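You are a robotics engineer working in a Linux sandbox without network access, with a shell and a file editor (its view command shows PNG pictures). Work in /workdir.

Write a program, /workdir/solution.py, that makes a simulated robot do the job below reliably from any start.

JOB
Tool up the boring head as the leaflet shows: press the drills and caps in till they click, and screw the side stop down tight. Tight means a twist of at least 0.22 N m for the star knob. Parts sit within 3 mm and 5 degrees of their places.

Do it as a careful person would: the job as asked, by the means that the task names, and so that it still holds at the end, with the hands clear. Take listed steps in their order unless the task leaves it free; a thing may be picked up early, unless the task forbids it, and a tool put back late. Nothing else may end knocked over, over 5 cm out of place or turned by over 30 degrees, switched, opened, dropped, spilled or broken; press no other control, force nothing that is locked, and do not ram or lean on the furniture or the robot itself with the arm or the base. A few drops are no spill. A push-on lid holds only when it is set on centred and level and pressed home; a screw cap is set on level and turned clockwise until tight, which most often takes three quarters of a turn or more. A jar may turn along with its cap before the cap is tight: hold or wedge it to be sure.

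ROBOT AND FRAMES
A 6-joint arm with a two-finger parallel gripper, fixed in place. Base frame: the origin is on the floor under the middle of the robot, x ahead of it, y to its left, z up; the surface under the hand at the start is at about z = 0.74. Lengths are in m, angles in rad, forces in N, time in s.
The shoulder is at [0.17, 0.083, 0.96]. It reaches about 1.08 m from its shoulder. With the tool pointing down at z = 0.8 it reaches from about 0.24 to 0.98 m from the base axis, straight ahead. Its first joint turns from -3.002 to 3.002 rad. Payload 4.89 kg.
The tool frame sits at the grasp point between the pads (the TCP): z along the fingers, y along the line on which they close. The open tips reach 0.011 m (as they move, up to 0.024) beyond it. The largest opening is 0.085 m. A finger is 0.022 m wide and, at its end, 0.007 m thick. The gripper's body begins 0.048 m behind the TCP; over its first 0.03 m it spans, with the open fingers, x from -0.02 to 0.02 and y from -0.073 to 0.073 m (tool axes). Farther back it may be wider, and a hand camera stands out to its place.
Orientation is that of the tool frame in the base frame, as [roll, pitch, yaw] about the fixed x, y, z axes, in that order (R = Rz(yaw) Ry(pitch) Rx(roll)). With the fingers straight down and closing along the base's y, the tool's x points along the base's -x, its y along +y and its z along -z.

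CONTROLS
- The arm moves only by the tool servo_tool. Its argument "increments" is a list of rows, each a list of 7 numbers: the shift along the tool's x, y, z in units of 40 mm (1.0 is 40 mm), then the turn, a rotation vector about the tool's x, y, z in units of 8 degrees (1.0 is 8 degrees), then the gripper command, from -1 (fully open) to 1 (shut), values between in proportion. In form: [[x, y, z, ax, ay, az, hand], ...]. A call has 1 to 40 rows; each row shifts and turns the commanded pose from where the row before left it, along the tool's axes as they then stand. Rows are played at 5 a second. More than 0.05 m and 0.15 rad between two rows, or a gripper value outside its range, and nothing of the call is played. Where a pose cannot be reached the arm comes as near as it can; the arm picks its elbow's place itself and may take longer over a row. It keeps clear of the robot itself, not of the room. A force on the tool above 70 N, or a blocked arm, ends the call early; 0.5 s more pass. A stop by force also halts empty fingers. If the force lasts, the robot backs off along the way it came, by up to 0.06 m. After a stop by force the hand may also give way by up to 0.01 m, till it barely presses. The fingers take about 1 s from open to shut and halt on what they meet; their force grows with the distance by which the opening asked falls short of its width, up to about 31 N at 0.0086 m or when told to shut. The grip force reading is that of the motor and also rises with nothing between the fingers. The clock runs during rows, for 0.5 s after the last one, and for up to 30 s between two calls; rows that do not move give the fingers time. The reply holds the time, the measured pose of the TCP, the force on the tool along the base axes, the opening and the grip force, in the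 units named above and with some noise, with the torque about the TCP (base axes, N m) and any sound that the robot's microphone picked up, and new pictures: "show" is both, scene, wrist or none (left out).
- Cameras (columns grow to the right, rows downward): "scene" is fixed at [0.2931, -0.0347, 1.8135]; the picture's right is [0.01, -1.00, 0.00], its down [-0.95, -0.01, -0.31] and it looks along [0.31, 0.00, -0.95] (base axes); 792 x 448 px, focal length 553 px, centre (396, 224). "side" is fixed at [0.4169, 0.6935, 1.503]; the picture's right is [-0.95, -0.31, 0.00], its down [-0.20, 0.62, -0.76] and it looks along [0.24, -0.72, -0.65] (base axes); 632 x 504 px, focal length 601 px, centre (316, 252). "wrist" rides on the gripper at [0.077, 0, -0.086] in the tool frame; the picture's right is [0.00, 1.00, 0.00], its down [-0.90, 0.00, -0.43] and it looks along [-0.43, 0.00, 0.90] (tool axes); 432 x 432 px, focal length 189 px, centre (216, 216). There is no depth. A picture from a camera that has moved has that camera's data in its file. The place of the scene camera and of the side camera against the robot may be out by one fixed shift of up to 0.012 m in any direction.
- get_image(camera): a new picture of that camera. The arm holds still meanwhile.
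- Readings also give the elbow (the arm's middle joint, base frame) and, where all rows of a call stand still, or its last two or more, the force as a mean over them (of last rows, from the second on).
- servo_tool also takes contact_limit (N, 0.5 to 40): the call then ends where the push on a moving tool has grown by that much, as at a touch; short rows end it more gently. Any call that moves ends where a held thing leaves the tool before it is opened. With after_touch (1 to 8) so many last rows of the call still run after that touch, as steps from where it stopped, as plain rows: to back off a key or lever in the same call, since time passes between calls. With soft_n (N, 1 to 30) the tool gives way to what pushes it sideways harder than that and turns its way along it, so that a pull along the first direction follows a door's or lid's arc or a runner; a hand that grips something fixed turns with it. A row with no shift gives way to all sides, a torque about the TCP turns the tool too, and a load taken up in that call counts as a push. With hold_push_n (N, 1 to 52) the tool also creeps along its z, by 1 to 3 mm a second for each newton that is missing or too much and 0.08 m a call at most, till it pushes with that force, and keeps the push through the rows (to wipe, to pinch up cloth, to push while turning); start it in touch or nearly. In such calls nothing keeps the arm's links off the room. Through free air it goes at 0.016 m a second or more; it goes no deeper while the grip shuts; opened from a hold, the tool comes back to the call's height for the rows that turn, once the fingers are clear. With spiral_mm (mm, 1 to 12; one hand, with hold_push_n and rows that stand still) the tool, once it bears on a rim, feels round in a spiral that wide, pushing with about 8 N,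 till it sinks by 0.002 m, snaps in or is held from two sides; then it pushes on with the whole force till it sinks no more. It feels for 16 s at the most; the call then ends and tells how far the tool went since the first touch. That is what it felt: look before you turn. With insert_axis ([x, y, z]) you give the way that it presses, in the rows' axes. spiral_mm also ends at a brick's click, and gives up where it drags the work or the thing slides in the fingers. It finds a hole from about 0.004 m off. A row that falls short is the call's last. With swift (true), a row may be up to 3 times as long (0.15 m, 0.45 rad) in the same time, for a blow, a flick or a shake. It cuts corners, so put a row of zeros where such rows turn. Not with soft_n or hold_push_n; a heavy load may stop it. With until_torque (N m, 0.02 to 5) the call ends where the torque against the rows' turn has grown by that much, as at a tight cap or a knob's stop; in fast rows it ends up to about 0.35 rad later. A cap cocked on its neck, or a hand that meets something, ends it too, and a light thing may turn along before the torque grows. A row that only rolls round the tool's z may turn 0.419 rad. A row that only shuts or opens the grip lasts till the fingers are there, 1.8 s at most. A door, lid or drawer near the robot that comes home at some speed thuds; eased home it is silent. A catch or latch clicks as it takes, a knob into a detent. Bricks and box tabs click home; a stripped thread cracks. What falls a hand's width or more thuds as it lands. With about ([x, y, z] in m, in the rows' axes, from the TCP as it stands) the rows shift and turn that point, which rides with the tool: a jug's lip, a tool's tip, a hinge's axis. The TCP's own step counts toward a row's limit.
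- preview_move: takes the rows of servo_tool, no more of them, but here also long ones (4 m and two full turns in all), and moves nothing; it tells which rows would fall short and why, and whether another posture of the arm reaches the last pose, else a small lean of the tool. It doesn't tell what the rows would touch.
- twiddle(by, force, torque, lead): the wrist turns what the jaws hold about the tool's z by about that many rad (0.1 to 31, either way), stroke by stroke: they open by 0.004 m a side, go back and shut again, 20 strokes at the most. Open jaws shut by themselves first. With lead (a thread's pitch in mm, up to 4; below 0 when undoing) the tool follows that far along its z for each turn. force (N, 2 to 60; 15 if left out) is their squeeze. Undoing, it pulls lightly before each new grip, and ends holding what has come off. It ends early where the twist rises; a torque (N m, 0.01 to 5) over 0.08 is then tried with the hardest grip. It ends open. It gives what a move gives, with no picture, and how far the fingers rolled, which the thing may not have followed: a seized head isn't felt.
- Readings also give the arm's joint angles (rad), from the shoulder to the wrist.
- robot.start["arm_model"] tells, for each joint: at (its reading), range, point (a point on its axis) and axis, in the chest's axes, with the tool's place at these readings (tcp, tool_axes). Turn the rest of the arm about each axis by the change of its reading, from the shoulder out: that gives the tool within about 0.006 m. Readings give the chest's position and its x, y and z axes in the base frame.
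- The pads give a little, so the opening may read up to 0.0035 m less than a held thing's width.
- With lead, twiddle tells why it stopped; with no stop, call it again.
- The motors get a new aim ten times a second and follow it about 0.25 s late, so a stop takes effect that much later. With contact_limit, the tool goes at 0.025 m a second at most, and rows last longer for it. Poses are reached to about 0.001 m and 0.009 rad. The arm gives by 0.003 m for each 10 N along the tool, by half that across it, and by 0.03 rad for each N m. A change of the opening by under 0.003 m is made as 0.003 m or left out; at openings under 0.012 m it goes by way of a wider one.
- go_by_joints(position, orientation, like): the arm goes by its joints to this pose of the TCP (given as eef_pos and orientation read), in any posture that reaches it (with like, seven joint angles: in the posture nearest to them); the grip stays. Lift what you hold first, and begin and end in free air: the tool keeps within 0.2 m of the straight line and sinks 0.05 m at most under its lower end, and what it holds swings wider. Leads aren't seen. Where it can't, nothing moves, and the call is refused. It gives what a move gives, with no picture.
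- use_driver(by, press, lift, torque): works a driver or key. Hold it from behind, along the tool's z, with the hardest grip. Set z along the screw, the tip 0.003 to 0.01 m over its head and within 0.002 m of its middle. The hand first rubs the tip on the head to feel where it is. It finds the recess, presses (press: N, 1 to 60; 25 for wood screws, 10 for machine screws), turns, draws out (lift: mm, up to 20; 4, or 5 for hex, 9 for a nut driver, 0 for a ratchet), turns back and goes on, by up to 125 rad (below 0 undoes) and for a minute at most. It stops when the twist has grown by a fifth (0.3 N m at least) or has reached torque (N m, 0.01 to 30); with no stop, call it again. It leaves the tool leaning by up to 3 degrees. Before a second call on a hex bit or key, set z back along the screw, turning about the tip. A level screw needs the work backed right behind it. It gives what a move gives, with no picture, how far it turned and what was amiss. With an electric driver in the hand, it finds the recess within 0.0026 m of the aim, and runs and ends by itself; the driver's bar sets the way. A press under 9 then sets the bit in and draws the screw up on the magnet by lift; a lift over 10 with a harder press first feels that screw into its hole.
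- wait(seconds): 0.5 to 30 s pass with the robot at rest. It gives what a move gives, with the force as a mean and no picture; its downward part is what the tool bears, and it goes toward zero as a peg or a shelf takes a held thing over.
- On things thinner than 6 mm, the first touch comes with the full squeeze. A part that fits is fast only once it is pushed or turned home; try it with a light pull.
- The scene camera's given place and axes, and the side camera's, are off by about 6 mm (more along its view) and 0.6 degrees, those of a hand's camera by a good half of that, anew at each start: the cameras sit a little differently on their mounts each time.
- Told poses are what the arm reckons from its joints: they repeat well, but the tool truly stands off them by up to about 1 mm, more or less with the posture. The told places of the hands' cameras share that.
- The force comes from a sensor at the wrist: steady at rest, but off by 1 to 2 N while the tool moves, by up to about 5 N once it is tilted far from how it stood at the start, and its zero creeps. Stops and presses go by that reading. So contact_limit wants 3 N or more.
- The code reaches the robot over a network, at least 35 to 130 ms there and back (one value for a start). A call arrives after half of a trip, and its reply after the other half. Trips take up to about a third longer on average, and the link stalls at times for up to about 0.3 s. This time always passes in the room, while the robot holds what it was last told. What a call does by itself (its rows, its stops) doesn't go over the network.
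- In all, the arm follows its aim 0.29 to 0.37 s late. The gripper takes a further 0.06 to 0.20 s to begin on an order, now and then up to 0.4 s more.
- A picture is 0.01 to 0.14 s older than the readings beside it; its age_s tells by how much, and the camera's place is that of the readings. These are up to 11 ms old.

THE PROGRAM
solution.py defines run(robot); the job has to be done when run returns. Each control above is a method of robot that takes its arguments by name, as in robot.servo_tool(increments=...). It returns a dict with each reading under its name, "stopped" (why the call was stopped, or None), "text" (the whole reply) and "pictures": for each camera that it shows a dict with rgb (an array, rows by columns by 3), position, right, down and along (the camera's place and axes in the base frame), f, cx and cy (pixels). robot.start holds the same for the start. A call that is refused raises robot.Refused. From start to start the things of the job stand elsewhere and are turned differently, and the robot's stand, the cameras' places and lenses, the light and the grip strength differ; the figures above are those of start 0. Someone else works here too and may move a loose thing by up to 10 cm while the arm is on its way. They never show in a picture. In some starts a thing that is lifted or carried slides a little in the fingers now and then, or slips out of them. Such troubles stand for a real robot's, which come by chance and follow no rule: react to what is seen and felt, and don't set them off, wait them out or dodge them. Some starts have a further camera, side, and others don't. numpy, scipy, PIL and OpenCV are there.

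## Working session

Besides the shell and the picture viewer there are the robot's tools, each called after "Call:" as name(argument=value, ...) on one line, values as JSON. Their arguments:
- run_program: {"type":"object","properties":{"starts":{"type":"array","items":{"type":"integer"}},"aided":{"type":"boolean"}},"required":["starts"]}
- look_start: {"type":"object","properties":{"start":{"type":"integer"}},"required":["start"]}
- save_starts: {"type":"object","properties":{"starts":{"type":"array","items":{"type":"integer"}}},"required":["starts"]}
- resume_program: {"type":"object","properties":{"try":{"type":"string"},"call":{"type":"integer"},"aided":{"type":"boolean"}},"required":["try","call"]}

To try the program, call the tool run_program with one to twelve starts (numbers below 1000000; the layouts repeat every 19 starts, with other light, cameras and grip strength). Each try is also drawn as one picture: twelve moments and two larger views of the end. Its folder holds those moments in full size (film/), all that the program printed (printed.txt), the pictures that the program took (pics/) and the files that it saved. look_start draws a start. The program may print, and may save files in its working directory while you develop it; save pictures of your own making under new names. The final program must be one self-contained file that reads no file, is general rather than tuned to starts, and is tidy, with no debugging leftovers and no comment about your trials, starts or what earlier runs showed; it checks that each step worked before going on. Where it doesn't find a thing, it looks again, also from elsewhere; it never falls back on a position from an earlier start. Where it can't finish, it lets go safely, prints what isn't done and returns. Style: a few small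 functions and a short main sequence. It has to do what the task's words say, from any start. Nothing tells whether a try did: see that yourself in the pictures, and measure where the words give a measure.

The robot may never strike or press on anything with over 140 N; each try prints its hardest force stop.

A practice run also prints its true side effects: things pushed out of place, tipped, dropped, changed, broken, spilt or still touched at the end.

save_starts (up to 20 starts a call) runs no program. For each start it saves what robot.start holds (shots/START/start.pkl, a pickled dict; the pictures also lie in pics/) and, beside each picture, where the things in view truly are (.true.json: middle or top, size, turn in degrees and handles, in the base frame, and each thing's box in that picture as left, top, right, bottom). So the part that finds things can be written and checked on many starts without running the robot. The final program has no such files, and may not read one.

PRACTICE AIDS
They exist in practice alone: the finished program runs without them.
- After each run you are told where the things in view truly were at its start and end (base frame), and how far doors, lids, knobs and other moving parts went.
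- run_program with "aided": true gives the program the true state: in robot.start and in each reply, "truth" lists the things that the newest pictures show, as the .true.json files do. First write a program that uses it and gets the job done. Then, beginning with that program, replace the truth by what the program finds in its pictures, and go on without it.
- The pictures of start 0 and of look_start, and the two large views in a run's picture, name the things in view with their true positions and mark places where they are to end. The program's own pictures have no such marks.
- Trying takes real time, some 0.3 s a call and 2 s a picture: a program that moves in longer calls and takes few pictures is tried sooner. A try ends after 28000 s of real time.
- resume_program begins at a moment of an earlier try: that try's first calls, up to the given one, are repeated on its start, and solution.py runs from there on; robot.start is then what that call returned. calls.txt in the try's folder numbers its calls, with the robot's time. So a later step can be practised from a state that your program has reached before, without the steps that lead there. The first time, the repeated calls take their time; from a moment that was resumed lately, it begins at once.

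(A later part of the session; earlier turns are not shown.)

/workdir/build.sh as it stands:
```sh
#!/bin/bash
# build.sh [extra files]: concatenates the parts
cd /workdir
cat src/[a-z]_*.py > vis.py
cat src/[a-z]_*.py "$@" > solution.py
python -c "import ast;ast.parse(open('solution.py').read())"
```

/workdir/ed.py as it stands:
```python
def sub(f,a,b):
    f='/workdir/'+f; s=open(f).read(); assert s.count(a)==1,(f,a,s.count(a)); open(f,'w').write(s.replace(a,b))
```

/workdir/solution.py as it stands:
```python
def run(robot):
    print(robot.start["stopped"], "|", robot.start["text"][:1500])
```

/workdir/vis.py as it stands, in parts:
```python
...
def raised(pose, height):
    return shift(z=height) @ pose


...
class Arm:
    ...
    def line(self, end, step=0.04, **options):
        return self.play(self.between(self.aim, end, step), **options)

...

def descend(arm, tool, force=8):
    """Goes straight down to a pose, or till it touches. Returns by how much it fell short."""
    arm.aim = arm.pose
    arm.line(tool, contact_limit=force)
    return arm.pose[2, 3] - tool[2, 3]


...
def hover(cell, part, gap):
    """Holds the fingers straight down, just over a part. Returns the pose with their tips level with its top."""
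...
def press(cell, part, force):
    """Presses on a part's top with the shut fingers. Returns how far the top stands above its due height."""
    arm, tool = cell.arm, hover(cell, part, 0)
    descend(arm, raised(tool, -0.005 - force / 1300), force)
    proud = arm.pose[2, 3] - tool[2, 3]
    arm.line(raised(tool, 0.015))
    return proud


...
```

Call:
resume_program(try="035_start304", call=35)

```text
start 304: the program ran to its end; ended at 101 s after 0 calls; force stops 0; side effects: bh tool1 is still touched; picture: runs/039_start304/film.png
truly, at the start (base frame, m): side stop middle [0.539, -0.009, 0.754], turned -24.0 degrees; thick black drill middle [0.75, 0.244, 0.786], turned -90.0 degrees; medium orange drill middle [0.75, -0.302, 0.786], turned -90.0 degrees; blanking cap middle [0.764, 0.153, 0.75], turned 39.0 degrees; thin orange drill middle [0.75, 0.202, 0.786], turned -90.0 degrees; thin black drill middle [0.75, -0.386, 0.786], turned -90.0 degrees; blanking cap middle [0.611, -0.071, 0.75], turned 56.0 degrees; medium black drill middle [0.75, 0.328, 0.786], turned -90.0 degrees; thick orange drill middle [0.75, -0.344, 0.786], turned -90.0 degrees; star knob middle [0.574, -0.139, 0.756], turned 132.0 degrees
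truly, at the end (base frame, m): side stop middle [0.539, -0.009, 0.754], turned -24.0 degrees; thick black drill middle [0.75, 0.245, 0.815], turned -90.0 degrees; medium orange drill middle [0.75, -0.302, 0.786], turned -90.0 degrees; blanking cap middle [0.764, 0.153, 0.75], turned 39.0 degrees; thin orange drill middle [0.75, 0.202, 0.786], turned -90.0 degrees; thin black drill middle [0.75, -0.386, 0.786], turned -90.0 degrees; blanking cap middle [0.611, -0.071, 0.75], turned 56.0 degrees; medium black drill middle [0.75, 0.328, 0.786], turned -90.0 degrees; thick orange drill middle [0.75, -0.344, 0.786], turned -90.0 degrees; star knob middle [0.574, -0.139, 0.756], turned 132.0 degrees; set-up card middle [0.95, 0.242, 0.829], turned -85.0 degrees; oil can middle [1.11, 0.495, 0.832], turned 170.0 degrees
None | time: 101.2
eef_pos: [0.7505, 0.2451, 0.8193]
orientation: [3.142, -0.002, -1.826]
wrist_force: [-0.7, -0.5, -0.1]
moment: [0.06, -0.11, 0.0]
finger_gap: 0.0187
grip_force: 46.4
joint angles: [0.157, 0.749, 0.0, 1.388, 2.135, 1.571, -1.157]
elbow: [0.345, 0.0519, 1.2711]
joints allow a turn about the tool's z of: [4.189, -1.745]
chest position: [0.0001, -0.0, 0.96]
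chest axes: [[1.0, 0.0, 0.0], [0.0, 1.0, 0.0], [0.0, 0.0, 1.0]]
```

Call:
resume_program(try="035_start304", call=47)

```text
start 304: the program ran to its end; ended at 132 s after 0 calls; force stops 0; side effects: bh tool1 is still touched; picture: runs/040_start304/film.png
truly, at the start (base frame, m): side stop middle [0.539, -0.009, 0.754], turned -24.0 degrees; thick black drill middle [0.75, 0.244, 0.786], turned -90.0 degrees; medium orange drill middle [0.75, -0.302, 0.786], turned -90.0 degrees; blanking cap middle [0.764, 0.153, 0.75], turned 39.0 degrees; thin orange drill middle [0.75, 0.202, 0.786], turned -90.0 degrees; thin black drill middle [0.75, -0.386, 0.786], turned -90.0 degrees; blanking cap middle [0.611, -0.071, 0.75], turned 56.0 degrees; medium black drill middle [0.75, 0.328, 0.786], turned -90.0 degrees; thick orange drill middle [0.75, -0.344, 0.786], turned -90.0 degrees; star knob middle [0.574, -0.139, 0.756], turned 132.0 degrees
truly, at the end (base frame, m): side stop middle [0.539, -0.009, 0.754], turned -24.0 degrees; thick black drill middle [0.725, 0.09, 0.84], turned -91.0 degrees; medium orange drill middle [0.75, -0.302, 0.786], turned -90.0 degrees; blanking cap middle [0.764, 0.153, 0.75], turned 39.0 degrees; thin orange drill middle [0.75, 0.202, 0.786], turned -90.0 degrees; thin black drill middle [0.75, -0.386, 0.786], turned -90.0 degrees; blanking cap middle [0.611, -0.071, 0.75], turned 56.0 degrees; medium black drill middle [0.75, 0.328, 0.786], turned -90.0 degrees; thick orange drill middle [0.75, -0.344, 0.786], turned -90.0 degrees; star knob middle [0.574, -0.139, 0.756], turned 132.0 degrees; set-up card middle [0.95, 0.242, 0.829], turned -85.0 degrees; leaflet middle [0.974, -0.254, 0.873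], turned -105.0 degrees
stopped in row 1: the force on the tool changed by as much as was asked; the commanded pose now lies on the row's line, as far along as the tool got | time: 131.8
eef_pos: [0.7254, 0.09, 0.9028]
orientation: [-3.135, 0.004, -1.829]
wrist_force: [-2.0, -0.3, 3.1]
moment: [0.05, -0.09, -0.01]
finger_gap: 0.0
grip_force: 37.4
joint angles: [-0.068, 0.518, 0.0, 1.545, 2.072, 1.567, -1.379]
elbow: [0.271, -0.0071, 1.3291]
joints allow a turn about the tool's z of: [4.363, -1.571]
chest position: [-0.0, -0.0, 0.96]
chest axes: [[1.0, 0.0, 0.0001], [0.0, 1.0, 0.0], [-0.0001, 0.0, 1.0]]
heard: snap
stopped in row 1: the force on the tool changed by as much as was asked; the commanded pose now lies on the row's line, as far along as the tool got
```

Call:
resume_program(try="035_start304", call=177)

```text
start 304: the program ran to its end; ended at 435 s after 0 calls; force stops 1, the hardest at 70 N; side effects: none; picture: runs/041_start304/film.png
truly, at the start (base frame, m): side stop middle [0.539, -0.009, 0.754], turned -24.0 degrees; thick black drill middle [0.75, 0.244, 0.786], turned -90.0 degrees; medium orange drill middle [0.75, -0.302, 0.786], turned -90.0 degrees; blanking cap middle [0.764, 0.153, 0.75], turned 39.0 degrees; thin orange drill middle [0.75, 0.202, 0.786], turned -90.0 degrees; thin black drill middle [0.75, -0.386, 0.786], turned -90.0 degrees; blanking cap middle [0.611, -0.071, 0.75], turned 56.0 degrees; medium black drill middle [0.75, 0.328, 0.786], turned -90.0 degrees; thick orange drill middle [0.75, -0.344, 0.786], turned -90.0 degrees; star knob middle [0.574, -0.139, 0.756], turned 132.0 degrees
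truly, at the end (base frame, m): side stop middle [0.539, -0.009, 0.754], turned -24.0 degrees; thick black drill middle [0.725, 0.09, 0.84], turned -91.0 degrees; medium orange drill middle [0.725, 0.058, 0.84], turned 1.0 degrees; blanking cap middle [0.725, 0.026, 0.817], turned -161.0 degrees; thin orange drill middle [0.725, -0.006, 0.84], turned -90.0 degrees; thin black drill middle [0.725, -0.038, 0.84], turned 1.0 degrees; blanking cap middle [0.611, -0.071, 0.75], turned 56.0 degrees; medium black drill middle [0.725, -0.102, 0.84], turned -61.0 degrees; thick orange drill middle [0.725, -0.134, 0.84], turned -90.0 degrees; star knob middle [0.574, -0.139, 0.756], turned 132.0 degrees; set-up card middle [0.95, 0.242, 0.829], turned -85.0 degrees; leaflet middle [0.974, -0.254, 0.873], turned -105.0 degrees
stopped in row 1: the force on the tool changed by as much as was asked; the commanded pose now lies on the row's line, as far along as the tool got | time: 434.8
eef_pos: [0.725, 0.0265, 0.857]
orientation: [-3.135, -0.002, -2.091]
wrist_force: [-0.6, 0.1, 1.3]
moment: [-0.01, 0.0, 0.01]
finger_gap: 0.0
grip_force: 34.5
joint angles: [-0.161, 0.564, 0.0, 1.606, 2.175, 1.574, -1.211]
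elbow: [0.285, -0.0301, 1.3191]
joints allow a turn about the tool's z of: [4.189, -1.745]
chest position: [0.0001, -0.0, 0.96]
chest axes: [[1.0, 0.0, 0.0], [0.0, 1.0, 0.0], [0.0, 0.0, 1.0]]
heard: snap
stops so far: 1, the hardest at 70 N
stopped in row 1: the force on the tool changed by as much as was asked; the commanded pose now lies on the row's line, as far along as the tool got
```

Call:
resume_program(try="035_start304", call=100)

```text
start 304: the program ran to its end; ended at 248 s after 0 calls; force stops 1, the hardest at 70 N; side effects: bh tool7 is still touched; picture: runs/042_start304/film.png
truly, at the start (base frame, m): side stop middle [0.539, -0.009, 0.754], turned -24.0 degrees; thick black drill middle [0.75, 0.244, 0.786], turned -90.0 degrees; medium orange drill middle [0.75, -0.302, 0.786], turned -90.0 degrees; blanking cap middle [0.764, 0.153, 0.75], turned 39.0 degrees; thin orange drill middle [0.75, 0.202, 0.786], turned -90.0 degrees; thin black drill middle [0.75, -0.386, 0.786], turned -90.0 degrees; blanking cap middle [0.611, -0.071, 0.75], turned 56.0 degrees; medium black drill middle [0.75, 0.328, 0.786], turned -90.0 degrees; thick orange drill middle [0.75, -0.344, 0.786], turned -90.0 degrees; star knob middle [0.574, -0.139, 0.756], turned 132.0 degrees
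truly, at the end (base frame, m): side stop middle [0.539, -0.009, 0.754], turned -24.0 degrees; thick black drill middle [0.725, 0.09, 0.84], turned -91.0 degrees; medium orange drill middle [0.725, 0.058, 0.84], turned 1.0 degrees; blanking cap middle [0.764, 0.153, 0.75], turned 39.0 degrees; thin orange drill middle [0.75, 0.202, 0.786], turned -90.0 degrees; thin black drill middle [0.75, -0.386, 0.786], turned -90.0 degrees; blanking cap middle [0.611, -0.071, 0.75], turned 56.0 degrees; medium black drill middle [0.725, -0.102, 0.84], turned -61.0 degrees; thick orange drill middle [0.725, -0.134, 0.84], turned -90.0 degrees; star knob middle [0.574, -0.139, 0.756], turned 132.0 degrees; leaflet middle [0.974, -0.254, 0.873], turned -105.0 degrees; set-up card middle [0.95, 0.242, 0.829], turned -85.0 degrees
stopped in row 1: the force on the tool changed by as much as was asked; the commanded pose now lies on the row's line, as far along as the tool got | time: 248.1
eef_pos: [0.7253, -0.1015, 0.9027]
orientation: [-3.135, 0.002, -2.094]
wrist_force: [-0.8, -0.4, 4.2]
moment: [0.12, -0.02, -0.01]
finger_gap: 0.0
grip_force: 36.5
joint angles: [-0.353, 0.522, 0.0, 1.538, 2.068, 1.571, -1.4]
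elbow: [0.261, -0.0671, 1.3281]
joints allow a turn about the tool's z of: [4.363, -1.571]
chest position: [-0.0, -0.0, 0.96]
chest axes: [[1.0, 0.0, 0.0001], [0.0, 1.0, 0.0], [-0.0001, 0.0, 1.0]]
heard: snap
stops so far: 1, the hardest at 70 N
stopped in row 1: the force on the tool changed by as much as was asked; the commanded pose now lies on the row's line, as far along as the tool got
```

```bash
cd /workdir && sed -n '/> bring thick orange/,/> bring medium black/p' runs/036_start304/dev.txt | cut -c1-230 | head -70
```

```text
> bring thick orange drill
> next_move thick orange drill
< last=True leans 0 0 width 18.8 open 34.8 goal [ 0.7245 -0.1339  0.8018] cpu 0.2
> take thick orange drill
  46 servo n=12  t=127 p=[0.75, -0.3434, 0.861] err=[0.5, 0.3, 0.0] a=0.011 gap=34.8 F=[0, 0, 1]  
> still_there thick orange drill
  47 pic wrist
< still_there 1.0 (array([ 0.7495, -0.3437,  0.786 ]), 0)
  48 servo n=2 {'contact_limit': 8} t=131 p=[0.7493, -0.3438, 0.7899] err=[-0.2, -0.1, 0.9] a=0.004 gap=34.8 F=[-1, 0, 1]  
  49 servo n=1  t=132 p=[0.7493, -0.3438, 0.7898] err=[-0.2, -0.1, 0.8] a=0.008 gap=18.7 F=[0, 0, 2]  
  50 servo n=1  t=133 p=[0.7488, -0.3436, 0.8191] err=[-0.7, 0.1, 0.1] a=0.006 gap=18.7 F=[-1, -1, 0]   T:inhand err tool[-0.5, -0.1, -0.7] tilt 0 yaw -90.0
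  51 servo n=2 {'contact_limit': 12} t=136 p=[0.7107, -0.3433, 0.8194] err=[0.3, 0.3, 0.3] a=0.007 gap=18.7 F=[0, 0, 0]   T:inhand err tool[-0.8, -0.1, -0.4] tilt 0 yaw -90.0
  52 servo n=15  t=139 p=[0.6153, -0.1724, 0.8195] err=[0.8, -0.4, 0.4] a=0.008 gap=18.7 F=[0, 0, 0]   T:inhand err tool[-0.6, -0.6, -0.3] tilt 0 yaw -90.0
  53 servo n=3 {'contact_limit': 12} t=142 p=[0.6153, -0.1346, 0.8198] err=[0.8, -0.7, 0.7] a=0.008 gap=18.7 F=[0, 0, 0]   T:inhand err tool[-0.6, 0.4, -0.0] tilt 0 yaw -90.0
  54 servo n=6  t=144 p=[0.6517, -0.1345, 0.8749] err=[0.6, -0.6, 0.3] a=0.003 gap=18.7 F=[-1, 0, 0]   T:inhand err tool[-0.6, -0.1, 0.1] tilt 0 yaw -90.0
  55 servo n=5 {'contact_limit': 12} t=148 p=[0.7246, -0.1333, 0.8746] err=[0.3, 0.7, 0.0] a=0.002 gap=18.7 F=[-1, 0, -1]   T:inhand err tool[-0.8, -0.0, -0.2] tilt 0 yaw -90.0
  56 servo n=1 {'contact_limit': 8} t=150 p=[0.7247, -0.134, 0.8447] err=[0.4, -0.0, 2.1] a=0.002 gap=18.7 F=[-2, 0, 1] row 1: TOUCH  T:inhand err tool[-0.1, 0.1, -0.1] tilt 0 yaw -90.0
> let_go 
  57 servo n=1  t=152 p=[0.7247, -0.134, 0.8447] err=[0.0, 0.0, 0.0] a=0.000 gap=26.7 F=[-1, 0, 1]  
  58 servo n=2  t=153 p=[0.7244, -0.1346, 0.9156] err=[-0.3, -0.6, -0.2] a=0.000 gap=26.7 F=[0, 0, 1]  
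> press thick orange drill
  59 servo n=1  t=155 p=[0.7244, -0.1347, 0.9155] err=[0.0, -0.1, -0.1] a=0.000 gap=0.0 F=[0, 0, 0]  
  60 servo n=2  t=156 p=[0.7245, -0.1337, 0.9186] err=[-0.0, 0.2, -0.1] a=0.006 gap=0.0 F=[0, -1, 1]  
  61 servo n=1 {'contact_limit': 25} t=158 p=[0.7259, -0.134, 0.9027] err=[1.4, -0.1, 23.2] a=0.006 gap=0.0 F=[-1, -1, 4] row 1: TOUCH snap
  62 servo n=1  t=159 p=[0.7234, -0.1335, 0.9186] err=[-1.1, 0.4, -0.1] a=0.005 gap=0.0 F=[-1, 0, 0]  
< press -0.001 (array([ 0.7245, -0.1339,  0.8408]), 0)
> bring medium orange drill
> next_move medium orange drill
< last=True leans 0 0 width 18.8 open 34.8 goal [0.7247 0.0581 0.8018] cpu 0.1
> take medium orange drill
  63 servo n=11  t=162 p=[0.7479, -0.3017, 0.8616] err=[-1.6, 0.0, 0.6] a=0.004 gap=34.8 F=[-1, -1, 1]  
> still_there medium orange drill
  64 pic wrist
< still_there 1.0 (array([ 0.7495, -0.3017,  0.786 ]), 0)
  65 servo n=2 {'contact_limit': 8} t=166 p=[0.7495, -0.3019, 0.7887] err=[0.0, -0.2, -0.3] a=0.004 gap=34.8 F=[0, 0, 1]  
  66 servo n=1  t=167 p=[0.7495, -0.3019, 0.7887] err=[0.0, -0.2, -0.3] a=0.004 gap=18.7 F=[0, -1, 1]  
  67 servo n=1  t=168 p=[0.7501, -0.3018, 0.8186] err=[0.6, -0.1, -0.4] a=0.002 gap=18.7 F=[0, -1, -1]   T:inhand err tool[-1.0, 0.1, -0.1] tilt 0 yaw -90.0
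  68 servo n=2 {'contact_limit': 12} t=171 p=[0.711, -0.3017, 0.8187] err=[-0.3, 0.1, 0.1] a=0.000 gap=18.7 F=[0, 0, 0]   T:inhand err tool[-1.2, 0.1, 0.0] tilt 0 yaw -90.0
  69 servo n=12  t=174 p=[0.6141, -0.1817, 0.8188] err=[-0.4, 0.0, 0.2] a=0.005 gap=18.7 F=[-1, -1, 0]   T:inhand err tool[-1.0, -0.5, 0.1] tilt 0 yaw -60.0
  70 servo n=2 {'contact_limit': 12} t=176 p=[0.6145, -0.1421, 0.8187] err=[0.0, -0.4, 0.1] a=0.005 gap=18.7 F=[-1, 0, 0]   T:inhand err tool[-0.7, -0.1, -0.0] tilt 0 yaw -50.0
  71 servo n=1  t=177 p=[0.6139, -0.1221, 0.8188] err=[-0.6, -0.4, 0.2] a=0.007 gap=18.7 F=[-1, -1, 0]   T:inhand err tool[-1.2, -0.4, 0.1] tilt 0 yaw -45.0
  72 servo n=4 {'contact_limit': 12} t=181 p=[0.614, -0.0419, 0.8186] err=[-0.6, -0.2, 0.0] a=0.004 gap=18.7 F=[0, -1, 0]   T:inhand err tool[-1.5, 0.0, -0.1] tilt 0 yaw -25.0
  73 servo n=12  t=184 p=[0.6506, 0.0581, 0.8741] err=[-0.8, -0.1, 0.6] a=0.004 gap=18.7 F=[-1, 0, 0]   T:inhand err tool[-1.1, -0.0, 0.4] tilt 0 yaw 0.0
  74 servo n=5 {'contact_limit': 12} t=188 p=[0.7245, 0.0581, 0.8741] err=[-0.3, -0.1, 0.6] a=0.004 gap=18.7 F=[-1, 0, 0]   T:inhand err tool[-1.2, -0.1, 0.4] tilt 0 yaw 0.0
  75 servo n=1 {'contact_limit': 8} t=190 p=[0.7247, 0.0578, 0.8444] err=[-0.1, -0.4, 2.9] a=0.004 gap=18.7 F=[-1, 0, 1] row 1: TOUCH  T:inhand err tool[-0.5, -0.3, 0.7] tilt 0 yaw 0.0
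> let_go 
  76 servo n=1  t=192 p=[0.7247, 0.0578, 0.8444] err=[0.0, 0.0, 0.0] a=0.000 gap=26.5 F=[-1, 0, 1]  
  77 servo n=2  t=194 p=[0.7247, 0.0576, 0.9154] err=[0.0, -0.2, -0.4] a=0.000 gap=26.5 F=[-1, -1, 0]  
> press medium orange drill
  78 servo n=1  t=195 p=[0.7248, 0.0576, 0.9152] err=[0.1, 0.0, -0.2] a=0.000 gap=0.0 F=[-1, -1, 0]  
  79 servo n=2  t=196 p=[0.7249, 0.0587, 0.9182] err=[0.2, 0.6, -0.5] a=0.010 gap=0.0 F=[0, -1, 0]  
  80 servo n=1 {'contact_limit': 25} t=198 p=[0.725, 0.0581, 0.9028] err=[0.3, -0.0, 23.3] a=0.005 gap=0.0 F=[-1, -1, 3] row 1: TOUCH snap
  81 servo n=1  t=199 p=[0.7238, 0.0585, 0.9185] err=[-0.9, 0.4, -0.2] a=0.009 gap=0.0 F=[0, -1, 1]  
< press -0.0009 (array([0.7247, 0.0581, 0.8408]), 0)
> bring medium black drill
```

Call:
resume_program(try="035_start304", call=64)

```text
start 304: the program ran to its end; ended at 169 s after 0 calls; force stops 0; side effects: bh tool8 is still touched; picture: runs/043_start304/film.png
truly, at the start (base frame, m): side stop middle [0.539, -0.009, 0.754], turned -24.0 degrees; thick black drill middle [0.75, 0.244, 0.786], turned -90.0 degrees; medium orange drill middle [0.75, -0.302, 0.786], turned -90.0 degrees; blanking cap middle [0.764, 0.153, 0.75], turned 39.0 degrees; thin orange drill middle [0.75, 0.202, 0.786], turned -90.0 degrees; thin black drill middle [0.75, -0.386, 0.786], turned -90.0 degrees; blanking cap middle [0.611, -0.071, 0.75], turned 56.0 degrees; medium black drill middle [0.75, 0.328, 0.786], turned -90.0 degrees; thick orange drill middle [0.75, -0.344, 0.786], turned -90.0 degrees; star knob middle [0.574, -0.139, 0.756], turned 132.0 degrees
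truly, at the end (base frame, m): side stop middle [0.539, -0.009, 0.754], turned -24.0 degrees; thick black drill middle [0.725, 0.09, 0.84], turned -91.0 degrees; medium orange drill middle [0.75, -0.302, 0.786], turned -90.0 degrees; blanking cap middle [0.764, 0.153, 0.75], turned 39.0 degrees; thin orange drill middle [0.75, 0.202, 0.786], turned -90.0 degrees; thin black drill middle [0.75, -0.386, 0.786], turned -90.0 degrees; blanking cap middle [0.611, -0.071, 0.75], turned 56.0 degrees; medium black drill middle [0.75, 0.328, 0.786], turned -90.0 degrees; thick orange drill middle [0.725, -0.134, 0.84], turned -90.0 degrees; star knob middle [0.574, -0.139, 0.756], turned 132.0 degrees; leaflet middle [0.974, -0.254, 0.873], turned -105.0 degrees; set-up card middle [0.95, 0.242, 0.829], turned -85.0 degrees
stopped in row 1: the force on the tool changed by as much as was asked; the commanded pose now lies on the row's line, as far along as the tool got | time: 169.0
eef_pos: [0.7253, -0.1339, 0.9029]
orientation: [3.14, 0.009, 2.098]
wrist_force: [1.1, -0.2, 3.1]
moment: [0.01, 0.04, -0.01]
finger_gap: 0.0
grip_force: 37.4
joint angles: [-0.396, 0.534, 0.0, 1.52, 2.061, 1.574, 0.648]
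elbow: [0.262, -0.0771, 1.3261]
joints allow a turn about the tool's z of: [2.269, -3.665]
chest position: [0.0001, -0.0, 0.96]
chest axes: [[1.0, 0.0, 0.0], [0.0, 1.0, 0.0], [0.0, 0.0, 1.0]]
heard: snap
stopped in row 1: the force on the tool changed by as much as was asked; the commanded pose now lies on the row's line, as far along as the tool got
```

Call:
resume_program(try="035_start304", call=83)

```text
start 304: the program ran to its end; ended at 209 s after 0 calls; force stops 1, the hardest at 70 N; side effects: bh tool2 is still touched; picture: runs/044_start304/film.png
truly, at the start (base frame, m): side stop middle [0.539, -0.009, 0.754], turned -24.0 degrees; thick black drill middle [0.75, 0.244, 0.786], turned -90.0 degrees; medium orange drill middle [0.75, -0.302, 0.786], turned -90.0 degrees; blanking cap middle [0.764, 0.153, 0.75], turned 39.0 degrees; thin orange drill middle [0.75, 0.202, 0.786], turned -90.0 degrees; thin black drill middle [0.75, -0.386, 0.786], turned -90.0 degrees; blanking cap middle [0.611, -0.071, 0.75], turned 56.0 degrees; medium black drill middle [0.75, 0.328, 0.786], turned -90.0 degrees; thick orange drill middle [0.75, -0.344, 0.786], turned -90.0 degrees; star knob middle [0.574, -0.139, 0.756], turned 132.0 degrees
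truly, at the end (base frame, m): side stop middle [0.539, -0.009, 0.754], turned -24.0 degrees; thick black drill middle [0.725, 0.09, 0.84], turned -91.0 degrees; medium orange drill middle [0.725, 0.058, 0.84], turned 1.0 degrees; blanking cap middle [0.764, 0.153, 0.75], turned 39.0 degrees; thin orange drill middle [0.75, 0.202, 0.786], turned -90.0 degrees; thin black drill middle [0.75, -0.386, 0.786], turned -90.0 degrees; blanking cap middle [0.611, -0.071, 0.75], turned 56.0 degrees; medium black drill middle [0.75, 0.328, 0.786], turned -90.0 degrees; thick orange drill middle [0.725, -0.134, 0.84], turned -90.0 degrees; star knob middle [0.574, -0.139, 0.756], turned 132.0 degrees; set-up card middle [0.95, 0.242, 0.829], turned -85.0 degrees; leaflet middle [0.974, -0.254, 0.873], turned -105.0 degrees
stopped in row 1: the force on the tool passed its limit at 70 N (the readings are from after the stop); the commanded pose is now the measured one | time: 208.7
eef_pos: [0.7259, 0.0576, 0.9028]
orientation: [-3.136, 0.0, -2.096]
wrist_force: [-2.0, 0.0, 4.0]
moment: [0.02, -0.02, -0.01]
finger_gap: 0.0
grip_force: 37.4
joint angles: [-0.115, 0.513, 0.0, 1.552, 2.07, 1.573, -1.161]
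elbow: [0.268, -0.0171, 1.3301]
joints allow a turn about the tool's z of: [4.189, -1.745]
chest position: [-0.0, -0.0, 0.96]
chest axes: [[1.0, 0.0, 0.0001], [0.0, 1.0, 0.0], [-0.0001, 0.0, 1.0]]
heard: snap
stops so far: 1, the hardest at 70 N
stopped in row 1: the force on the tool passed its limit at 70 N (the readings are from after the stop); the commanded pose is now the measured one
```

```bash
cd /workdir && python - <<'EOF'
from ed import sub
sub('src/i_do.py','''def descend(arm, tool, force=8):
    """Goes straight down to a pose, or till it touches. Returns by how much it fell short."""
    arm.aim = arm.pose
    arm.line(tool, contact_limit=force)''','''def descend(arm, tool, force=8, step=0.04):
    """Goes straight down to a pose, or till it touches. Returns by how much it fell short."""
    arm.aim = arm.pose
    arm.line(tool, step, contact_limit=force)''')
sub('src/i_do.py','''    """Presses on a part's top with the shut fingers. Returns how far the top stands above its due height."""
    arm, tool = cell.arm, hover(cell, part, 0)
    descend(arm, raised(tool, -0.005 - force / 1300), force)''','''    """Presses slowly on a part's top with the shut fingers. Returns how far the top stands above its due height."""
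    arm, tool = cell.arm, hover(cell, part, 0)
    descend(arm, raised(tool, -0.005 - force / 1300), force, step=0.002)''')
EOF
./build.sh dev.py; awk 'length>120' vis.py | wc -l
```

```text
0
```

Call:
run_program(starts=[304,319,320,321,322,323,324,325], aided=true)

```text
start 304: the program ran to its end; ended at 801 s after 257 calls; force stops 0; side effects: none; picture: runs/045_start304/film.png
truly, at the start (base frame, m): side stop middle [0.539, -0.009, 0.754], turned -24.0 degrees; thick black drill middle [0.75, 0.244, 0.786], turned -90.0 degrees; medium orange drill middle [0.75, -0.302, 0.786], turned -90.0 degrees; blanking cap middle [0.764, 0.153, 0.75], turned 39.0 degrees; thin orange drill middle [0.75, 0.202, 0.786], turned -90.0 degrees; thin black drill middle [0.75, -0.386, 0.786], turned -90.0 degrees; blanking cap middle [0.611, -0.071, 0.75], turned 56.0 degrees; medium black drill middle [0.75, 0.328, 0.786], turned -90.0 degrees; thick orange drill middle [0.75, -0.344, 0.786], turned -90.0 degrees; star knob middle [0.574, -0.139, 0.756], turned 132.0 degrees
truly, at the end (base frame, m): side stop middle [0.725, -0.189, 0.812], turned -90.0 degrees; thick black drill middle [0.725, 0.09, 0.84], turned -90.0 degrees; medium orange drill middle [0.725, 0.058, 0.84], turned 179.0 degrees; blanking cap middle [0.725, 0.026, 0.817], turned -169.0 degrees; thin orange drill middle [0.725, -0.006, 0.84], turned -89.0 degrees; thin black drill middle [0.725, -0.038, 0.84], turned -165.0 degrees; blanking cap middle [0.725, -0.07, 0.817], turned -15.0 degrees; medium black drill middle [0.725, -0.102, 0.84], turned -45.0 degrees; thick orange drill middle [0.725, -0.134, 0.84], turned -165.0 degrees; star knob middle [0.725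, -0.197, 0.832], turned 12.0 degrees; leaflet middle [0.974, -0.254, 0.873], turned -105.0 degrees
Try 1: the side stop is not where it was.
The head is tooled up.

start 319: the program ran to its end; ended at 789 s after 264 calls; force stops 0; side effects: none; picture: runs/045_start319/film.png
truly, at the start (base frame, m): side stop middle [0.419, 0.804, 0.754], turned -4.0 degrees; thick black drill middle [0.429, 0.632, 0.786], turned -45.0 degrees; medium orange drill middle [0.815, 0.246, 0.786], turned -45.0 degrees; blanking cap middle [0.562, 0.641, 0.75], turned 43.0 degrees; thin orange drill middle [0.458, 0.602, 0.786], turned -45.0 degrees; thin black drill middle [0.874, 0.187, 0.786], turned -45.0 degrees; blanking cap middle [0.628, 0.263, 0.75], turned 12.0 degrees; medium black drill middle [0.369, 0.692, 0.786], turned -45.0 degrees; thick orange drill middle [0.844, 0.216, 0.786], turned -45.0 degrees; star knob middle [0.584, 0.354, 0.756], turned 96.0 degrees
truly, at the end (base frame, m): side stop middle [0.717, 0.309, 0.812], turned -45.0 degrees; thick black drill middle [0.52, 0.506, 0.84], turned -45.0 degrees; medium orange drill middle [0.542, 0.483, 0.84], turned 29.0 degrees; blanking cap middle [0.565, 0.46, 0.817], turned 5.0 degrees; thin orange drill middle [0.588, 0.438, 0.84], turned -44.0 degrees; thin black drill middle [0.61, 0.415, 0.84], turned 29.0 degrees; blanking cap middle [0.633, 0.392, 0.817], turned -13.0 degrees; medium black drill middle [0.655, 0.37, 0.84], turned -15.0 degrees; thick orange drill middle [0.678, 0.347, 0.84], turned -43.0 degrees; star knob middle [0.722, 0.305, 0.832], turned -161.0 degrees; leaflet middle [0.887, 0.389, 0.873], turned -48.0 degrees
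The head is tooled up.

start 320: the program ran to its end; ended at 836 s after 274 calls; force stops 0; side effects: none; picture: runs/045_start320/film.png
truly, at the start (base frame, m): side stop middle [0.72, 0.3, 0.754], turned 149.0 degrees; thick black drill middle [0.9, 0.344, 0.786], turned -90.0 degrees; medium orange drill middle [0.9, -0.202, 0.786], turned -90.0 degrees; blanking cap middle [0.97, 0.085, 0.75], turned -123.0 degrees; thin orange drill middle [0.9, 0.302, 0.786], turned -90.0 degrees; thin black drill middle [0.9, -0.286, 0.786], turned -90.0 degrees; blanking cap middle [0.978, 0.004, 0.75], turned -155.0 degrees; medium black drill middle [0.9, 0.428, 0.786], turned -90.0 degrees; thick orange drill middle [0.9, -0.244, 0.786], turned -90.0 degrees; star knob middle [0.65, -0.134, 0.756], turned 113.0 degrees
truly, at the end (base frame, m): side stop middle [0.875, -0.089, 0.812], turned -90.0 degrees; thick black drill middle [0.875, 0.19, 0.84], turned -92.0 degrees; medium orange drill middle [0.875, 0.158, 0.84], turned 1.0 degrees; blanking cap middle [0.875, 0.126, 0.817], turned 180.0 degrees; thin orange drill middle [0.875, 0.094, 0.84], turned -89.0 degrees; thin black drill middle [0.875, 0.062, 0.84], turned -16.0 degrees; blanking cap middle [0.875, 0.03, 0.817], turned -151.0 degrees; medium black drill middle [0.875, -0.002, 0.84], turned -32.0 degrees; thick orange drill middle [0.875, -0.034, 0.84], turned -89.0 degrees; star knob middle [0.875, -0.097, 0.832], turned 7.0 degrees; leaflet middle [1.154, -0.146, 0.873], turned -103.0 degrees
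The head is tooled up.

start 321: the program ran to its end; ended at 815 s after 262 calls; force stops 0; side effects: none; picture: runs/045_start321/film.png
truly, at the start (base frame, m): side stop middle [0.739, 0.398, 0.754], turned 125.0 degrees; thick black drill middle [0.9, 0.344, 0.786], turned -90.0 degrees; medium orange drill middle [0.9, -0.202, 0.786], turned -90.0 degrees; blanking cap middle [0.967, 0.245, 0.75], turned -169.0 degrees; thin orange drill middle [0.9, 0.302, 0.786], turned -90.0 degrees; thin black drill middle [0.9, -0.286, 0.786], turned -90.0 degrees; blanking cap middle [0.77, -0.249, 0.75], turned -98.0 degrees; medium black drill middle [0.9, 0.428, 0.786], turned -90.0 degrees; thick orange drill middle [0.9, -0.244, 0.786], turned -90.0 degrees; star knob middle [0.97, -0.352, 0.756], turned -56.0 degrees
truly, at the end (base frame, m): side stop middle [0.875, -0.089, 0.812], turned -90.0 degrees; thick black drill middle [0.875, 0.19, 0.84], turned 121.0 degrees; medium orange drill middle [0.875, 0.158, 0.84], turned -165.0 degrees; blanking cap middle [0.875, 0.126, 0.817], turned 144.0 degrees; thin orange drill middle [0.875, 0.094, 0.84], turned 151.0 degrees; thin black drill middle [0.875, 0.062, 0.84], turned 179.0 degrees; blanking cap middle [0.875, 0.03, 0.817], turned -16.0 degrees; medium black drill middle [0.875, -0.002, 0.84], turned 134.0 degrees; thick orange drill middle [0.875, -0.034, 0.84], turned -150.0 degrees; star knob middle [0.874, -0.095, 0.832], turned -138.0 degrees; leaflet middle [1.16, -0.147, 0.873], turned -94.0 degrees
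The head is tooled up.

start 322: the program ran to its end; ended at 850 s after 287 calls; force stops 0; side effects: none; picture: runs/045_start322/film.png
truly, at the start (base frame, m): side stop middle [0.758, 0.076, 0.754], turned 8.0 degrees; thick black drill middle [0.9, 0.394, 0.786], turned -90.0 degrees; medium orange drill middle [0.9, -0.152, 0.786], turned -90.0 degrees; blanking cap middle [0.939, 0.444, 0.75], turned -115.0 degrees; thin orange drill middle [0.9, 0.352, 0.786], turned -90.0 degrees; thin black drill middle [0.9, -0.236, 0.786], turned -90.0 degrees; blanking cap middle [0.994, 0.12, 0.75], turned -11.0 degrees; medium black drill middle [0.9, 0.478, 0.786], turned -90.0 degrees; thick orange drill middle [0.9, -0.194, 0.786], turned -90.0 degrees; star knob middle [0.819, -0.041, 0.756], turned -115.0 degrees
truly, at the end (base frame, m): side stop middle [0.875, -0.039, 0.812], turned -90.0 degrees; thick black drill middle [0.875, 0.24, 0.84], turned -89.0 degrees; medium orange drill middle [0.875, 0.208, 0.84], turned 0.0 degrees; blanking cap middle [0.875, 0.08, 0.817], turned -122.0 degrees; thin orange drill middle [0.875, 0.144, 0.84], turned -89.0 degrees; thin black drill middle [0.875, 0.112, 0.84], turned 1.0 degrees; blanking cap middle [0.875, 0.176, 0.817], turned -131.0 degrees; medium black drill middle [0.875, 0.048, 0.84], turned -14.0 degrees; thick orange drill middle [0.875, 0.016, 0.84], turned -90.0 degrees; star knob middle [0.874, -0.047, 0.832], turned -64.0 degrees; leaflet middle [1.169, -0.054, 0.873], turned -82.0 degrees
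The head is tooled up.

start 323: the program ran to its end; ended at 770 s after 249 calls; force stops 0; side effects: none; picture: runs/045_start323/film.png
truly, at the start (base frame, m): side stop middle [0.539, -0.009, 0.754], turned -24.0 degrees; thick black drill middle [0.75, 0.244, 0.786], turned -90.0 degrees; medium orange drill middle [0.75, -0.302, 0.786], turned -90.0 degrees; blanking cap middle [0.764, 0.153, 0.75], turned 39.0 degrees; thin orange drill middle [0.75, 0.202, 0.786], turned -90.0 degrees; thin black drill middle [0.75, -0.386, 0.786], turned -90.0 degrees; blanking cap middle [0.611, -0.071, 0.75], turned 56.0 degrees; medium black drill middle [0.75, 0.328, 0.786], turned -90.0 degrees; thick orange drill middle [0.75, -0.344, 0.786], turned -90.0 degrees; star knob middle [0.574, -0.139, 0.756], turned 132.0 degrees
truly, at the end (base frame, m): side stop middle [0.725, -0.189, 0.812], turned -89.0 degrees; thick black drill middle [0.725, 0.09, 0.84], turned -89.0 degrees; medium orange drill middle [0.725, 0.058, 0.84], turned -164.0 degrees; blanking cap middle [0.725, -0.07, 0.817], turned -147.0 degrees; thin orange drill middle [0.725, -0.006, 0.84], turned -89.0 degrees; thin black drill middle [0.725, -0.038, 0.84], turned -165.0 degrees; blanking cap middle [0.725, 0.026, 0.817], turned 0.0 degrees; medium black drill middle [0.725, -0.102, 0.84], turned -44.0 degrees; thick orange drill middle [0.725, -0.134, 0.84], turned -165.0 degrees; star knob middle [0.724, -0.195, 0.832], turned -135.0 degrees; leaflet middle [0.974, -0.254, 0.873], turned -105.0 degrees
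The head is tooled up.

start 324: the program ran to its end; ended at 806 s after 271 calls; force stops 0; side effects: none; picture: runs/045_start324/film.png
truly, at the start (base frame, m): side stop middle [0.725, 0.116, 0.754], turned 30.0 degrees; thick black drill middle [0.9, 0.294, 0.786], turned -90.0 degrees; medium orange drill middle [0.9, -0.252, 0.786], turned -90.0 degrees; blanking cap middle [0.984, 0.267, 0.75], turned -115.0 degrees; thin orange drill middle [0.9, 0.252, 0.786], turned -90.0 degrees; thin black drill middle [0.9, -0.336, 0.786], turned -90.0 degrees; blanking cap middle [0.978, -0.006, 0.75], turned -123.0 degrees; medium black drill middle [0.9, 0.378, 0.786], turned -90.0 degrees; thick orange drill middle [0.9, -0.294, 0.786], turned -90.0 degrees; star knob middle [0.791, -0.392, 0.756], turned 76.0 degrees
truly, at the end (base frame, m): side stop middle [0.875, -0.139, 0.812], turned -90.0 degrees; thick black drill middle [0.875, 0.14, 0.84], turned -90.0 degrees; medium orange drill middle [0.875, 0.108, 0.84], turned -180.0 degrees; blanking cap middle [0.875, 0.076, 0.817], turned 71.0 degrees; thin orange drill middle [0.875, 0.044, 0.84], turned -91.0 degrees; thin black drill middle [0.875, 0.012, 0.84], turned -165.0 degrees; blanking cap middle [0.875, -0.02, 0.817], turned 66.0 degrees; medium black drill middle [0.875, -0.052, 0.84], turned -31.0 degrees; thick orange drill middle [0.875, -0.084, 0.84], turned -165.0 degrees; star knob middle [0.875, -0.147, 0.832], turned 9.0 degrees; leaflet middle [1.173, -0.179, 0.873], turned -82.0 degrees
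The head is tooled up.

start 325: the program ran to its end; ended at 788 s after 266 calls; force stops 0; side effects: none; picture: runs/045_start325/film.png
truly, at the start (base frame, m): side stop middle [0.646, 0.045, 0.754], turned -37.0 degrees; thick black drill middle [0.9, 0.294, 0.786], turned -90.0 degrees; medium orange drill middle [0.9, -0.252, 0.786], turned -90.0 degrees; blanking cap middle [0.783, 0.297, 0.75], turned 87.0 degrees; thin orange drill middle [0.9, 0.252, 0.786], turned -90.0 degrees; thin black drill middle [0.9, -0.336, 0.786], turned -90.0 degrees; blanking cap middle [0.819, -0.501, 0.75], turned -3.0 degrees; medium black drill middle [0.9, 0.378, 0.786], turned -90.0 degrees; thick orange drill middle [0.9, -0.294, 0.786], turned -90.0 degrees; star knob middle [0.99, -0.286, 0.756], turned 169.0 degrees
truly, at the end (base frame, m): side stop middle [0.875, -0.139, 0.812], turned -90.0 degrees; thick black drill middle [0.875, 0.14, 0.84], turned -90.0 degrees; medium orange drill middle [0.875, 0.108, 0.84], turned 180.0 degrees; blanking cap middle [0.875, 0.076, 0.817], turned -30.0 degrees; thin orange drill middle [0.875, 0.044, 0.84], turned -89.0 degrees; thin black drill middle [0.875, 0.012, 0.84], turned -163.0 degrees; blanking cap middle [0.875, -0.02, 0.817], turned -16.0 degrees; medium black drill middle [0.875, -0.052, 0.84], turned -20.0 degrees; thick orange drill middle [0.875, -0.084, 0.84], turned -165.0 degrees; star knob middle [0.874, -0.145, 0.832], turned -135.0 degrees; leaflet middle [1.156, -0.189, 0.873], turned -91.0 degrees
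Try 1: the held thing left the tool.
Try 2: the medium black drill has slipped.
The head is tooled up.
```

```bash
cd /workdir; for d in runs/045_*; do echo "$d: presses $(grep -c '^> press' $d/dev.txt) lim25 $(grep -c "'contact_limit': 25" $d/dev.txt) snap25 $(grep "'contact_limit': 25" $d/dev.txt | grep -c snap) lim40 $(grep -c "'contact_limit': 40" $d/dev.txt) proud: $(grep '^< press' $d/dev.txt | awk '{printf "%s ", $3}')"; done; grep -h "'contact_limit': 25" runs/045_start304/dev.txt | cut -c1-200 | head -4; grep -h "twist at the wrist" runs/045_*/dev.txt | grep TEXT | cut -c1-120
```

```text
runs/045_start304: presses 9 lim25 8 snap25 8 lim40 0 proud: -0.0013 -0.0014 -0.0011 -0.0013 -0.0012 -0.0013 -0.0008 -0.0008 -0.0011 
runs/045_start319: presses 8 lim25 7 snap25 7 lim40 0 proud: -0.0021 -0.002 -0.0021 -0.0017 -0.002 -0.0018 -0.0018 -0.0019 
runs/045_start320: presses 9 lim25 8 snap25 8 lim40 0 proud: -0.0021 -0.0018 -0.0023 -0.0019 -0.0022 -0.0021 -0.0016 -0.0017 -0.0018 
runs/045_start321: presses 9 lim25 8 snap25 8 lim40 0 proud: -0.001 -0.0014 -0.0015 -0.0016 -0.0015 -0.0017 -0.0011 -0.001 -0.0012 
runs/045_start322: presses 9 lim25 8 snap25 8 lim40 0 proud: -0.0013 -0.0012 -0.0013 -0.0012 -0.0012 -0.0014 -0.001 -0.0009 -0.001 
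runs/045_start323: presses 9 lim25 8 snap25 8 lim40 0 proud: -0.0017 -0.0016 -0.0016 -0.0018 -0.0017 -0.0019 -0.0014 -0.0013 -0.0015 
runs/045_start324: presses 9 lim25 8 snap25 8 lim40 0 proud: -0.0009 -0.001 -0.0011 -0.0008 -0.0009 -0.001 -0.0006 -0.0008 -0.0009 
runs/045_start325: presses 9 lim25 8 snap25 8 lim40 0 proud: -0.0002 -0.0001 0.0001 -0.0003 0.0001 0.0003 -0.0 -0.0001 -0.0 
  44 servo n=20 {'contact_limit': 25} t=118 p=[0.7252, 0.0908, 0.9025] err=[0.7, 0.7, 22.9] a=0.006 gap=0.0 F=[-2, 0, 4] row 17: TOUCH snap
  61 servo n=20 {'contact_limit': 25} t=157 p=[0.7251, -0.1336, 0.9024] err=[0.6, 0.3, 22.8] a=0.009 gap=0.0 F=[-2, 0, 4] row 17: TOUCH snap
  80 servo n=20 {'contact_limit': 25} t=201 p=[0.726, 0.0579, 0.9027] err=[1.5, -0.2, 23.1] a=0.005 gap=0.0 F=[0, 0, 3] row 16: TOUCH snap
  97 servo n=20 {'contact_limit': 25} t=245 p=[0.7257, -0.1027, 0.9025] err=[1.2, -0.8, 22.9] a=0.003 gap=0.0 F=[-1, -1, 3] row 16: TOUCH snap
      TEXT fingers rolled: 5.306 | strokes: 4 | stopped: the twist at the wrist rose to the torque asked for
      TEXT fingers rolled: 1.414 | strokes: 3 | stopped: the twist at the wrist rose to the torque asked for
      TEXT fingers rolled: 4.835 | strokes: 4 | stopped: the twist at the wrist rose to the torque asked for
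      TEXT fingers rolled: 4.363 | strokes: 4 | stopped: the twist at the wrist rose to the torque asked for
      TEXT fingers rolled: 2.286 | strokes: 3 | stopped: the twist at the wrist rose to the torque asked for
      TEXT fingers rolled: 3.508 | strokes: 4 | stopped: the twist at the wrist rose to the torque asked for
      TEXT fingers rolled: 4.887 | strokes: 4 | stopped: the twist at the wrist rose to the torque asked for
      TEXT fingers rolled: 4.014 | strokes: 4 | stopped: the twist at the wrist rose to the torque asked for
```

```bash
cd /workdir && ./build.sh && cp solution.py final_046.py && md5sum solution.py && grep -c "truth\|pickle\|open(" solution.py; wc -l solution.py; diff final_035.py solution.py
```

```text
285c929e64dbad61cac7c7c7492949c0  solution.py
0
1461 solution.py
1228c1228
< def descend(arm, tool, force=8):
---
> def descend(arm, tool, force=8, step=0.04):
1231c1231
<     arm.line(tool, contact_limit=force)
---
>     arm.line(tool, step, contact_limit=force)
1387c1387
<     """Presses on a part's top with the shut fingers. Returns how far the top stands above its due height."""
---
>     """Presses slowly on a part's top with the shut fingers. Returns how far the top stands above its due height."""
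1389c1389
<     descend(arm, raised(tool, -0.005 - force / 1300), force)
---
>     descend(arm, raised(tool, -0.005 - force / 1300), force, step=0.002)
```

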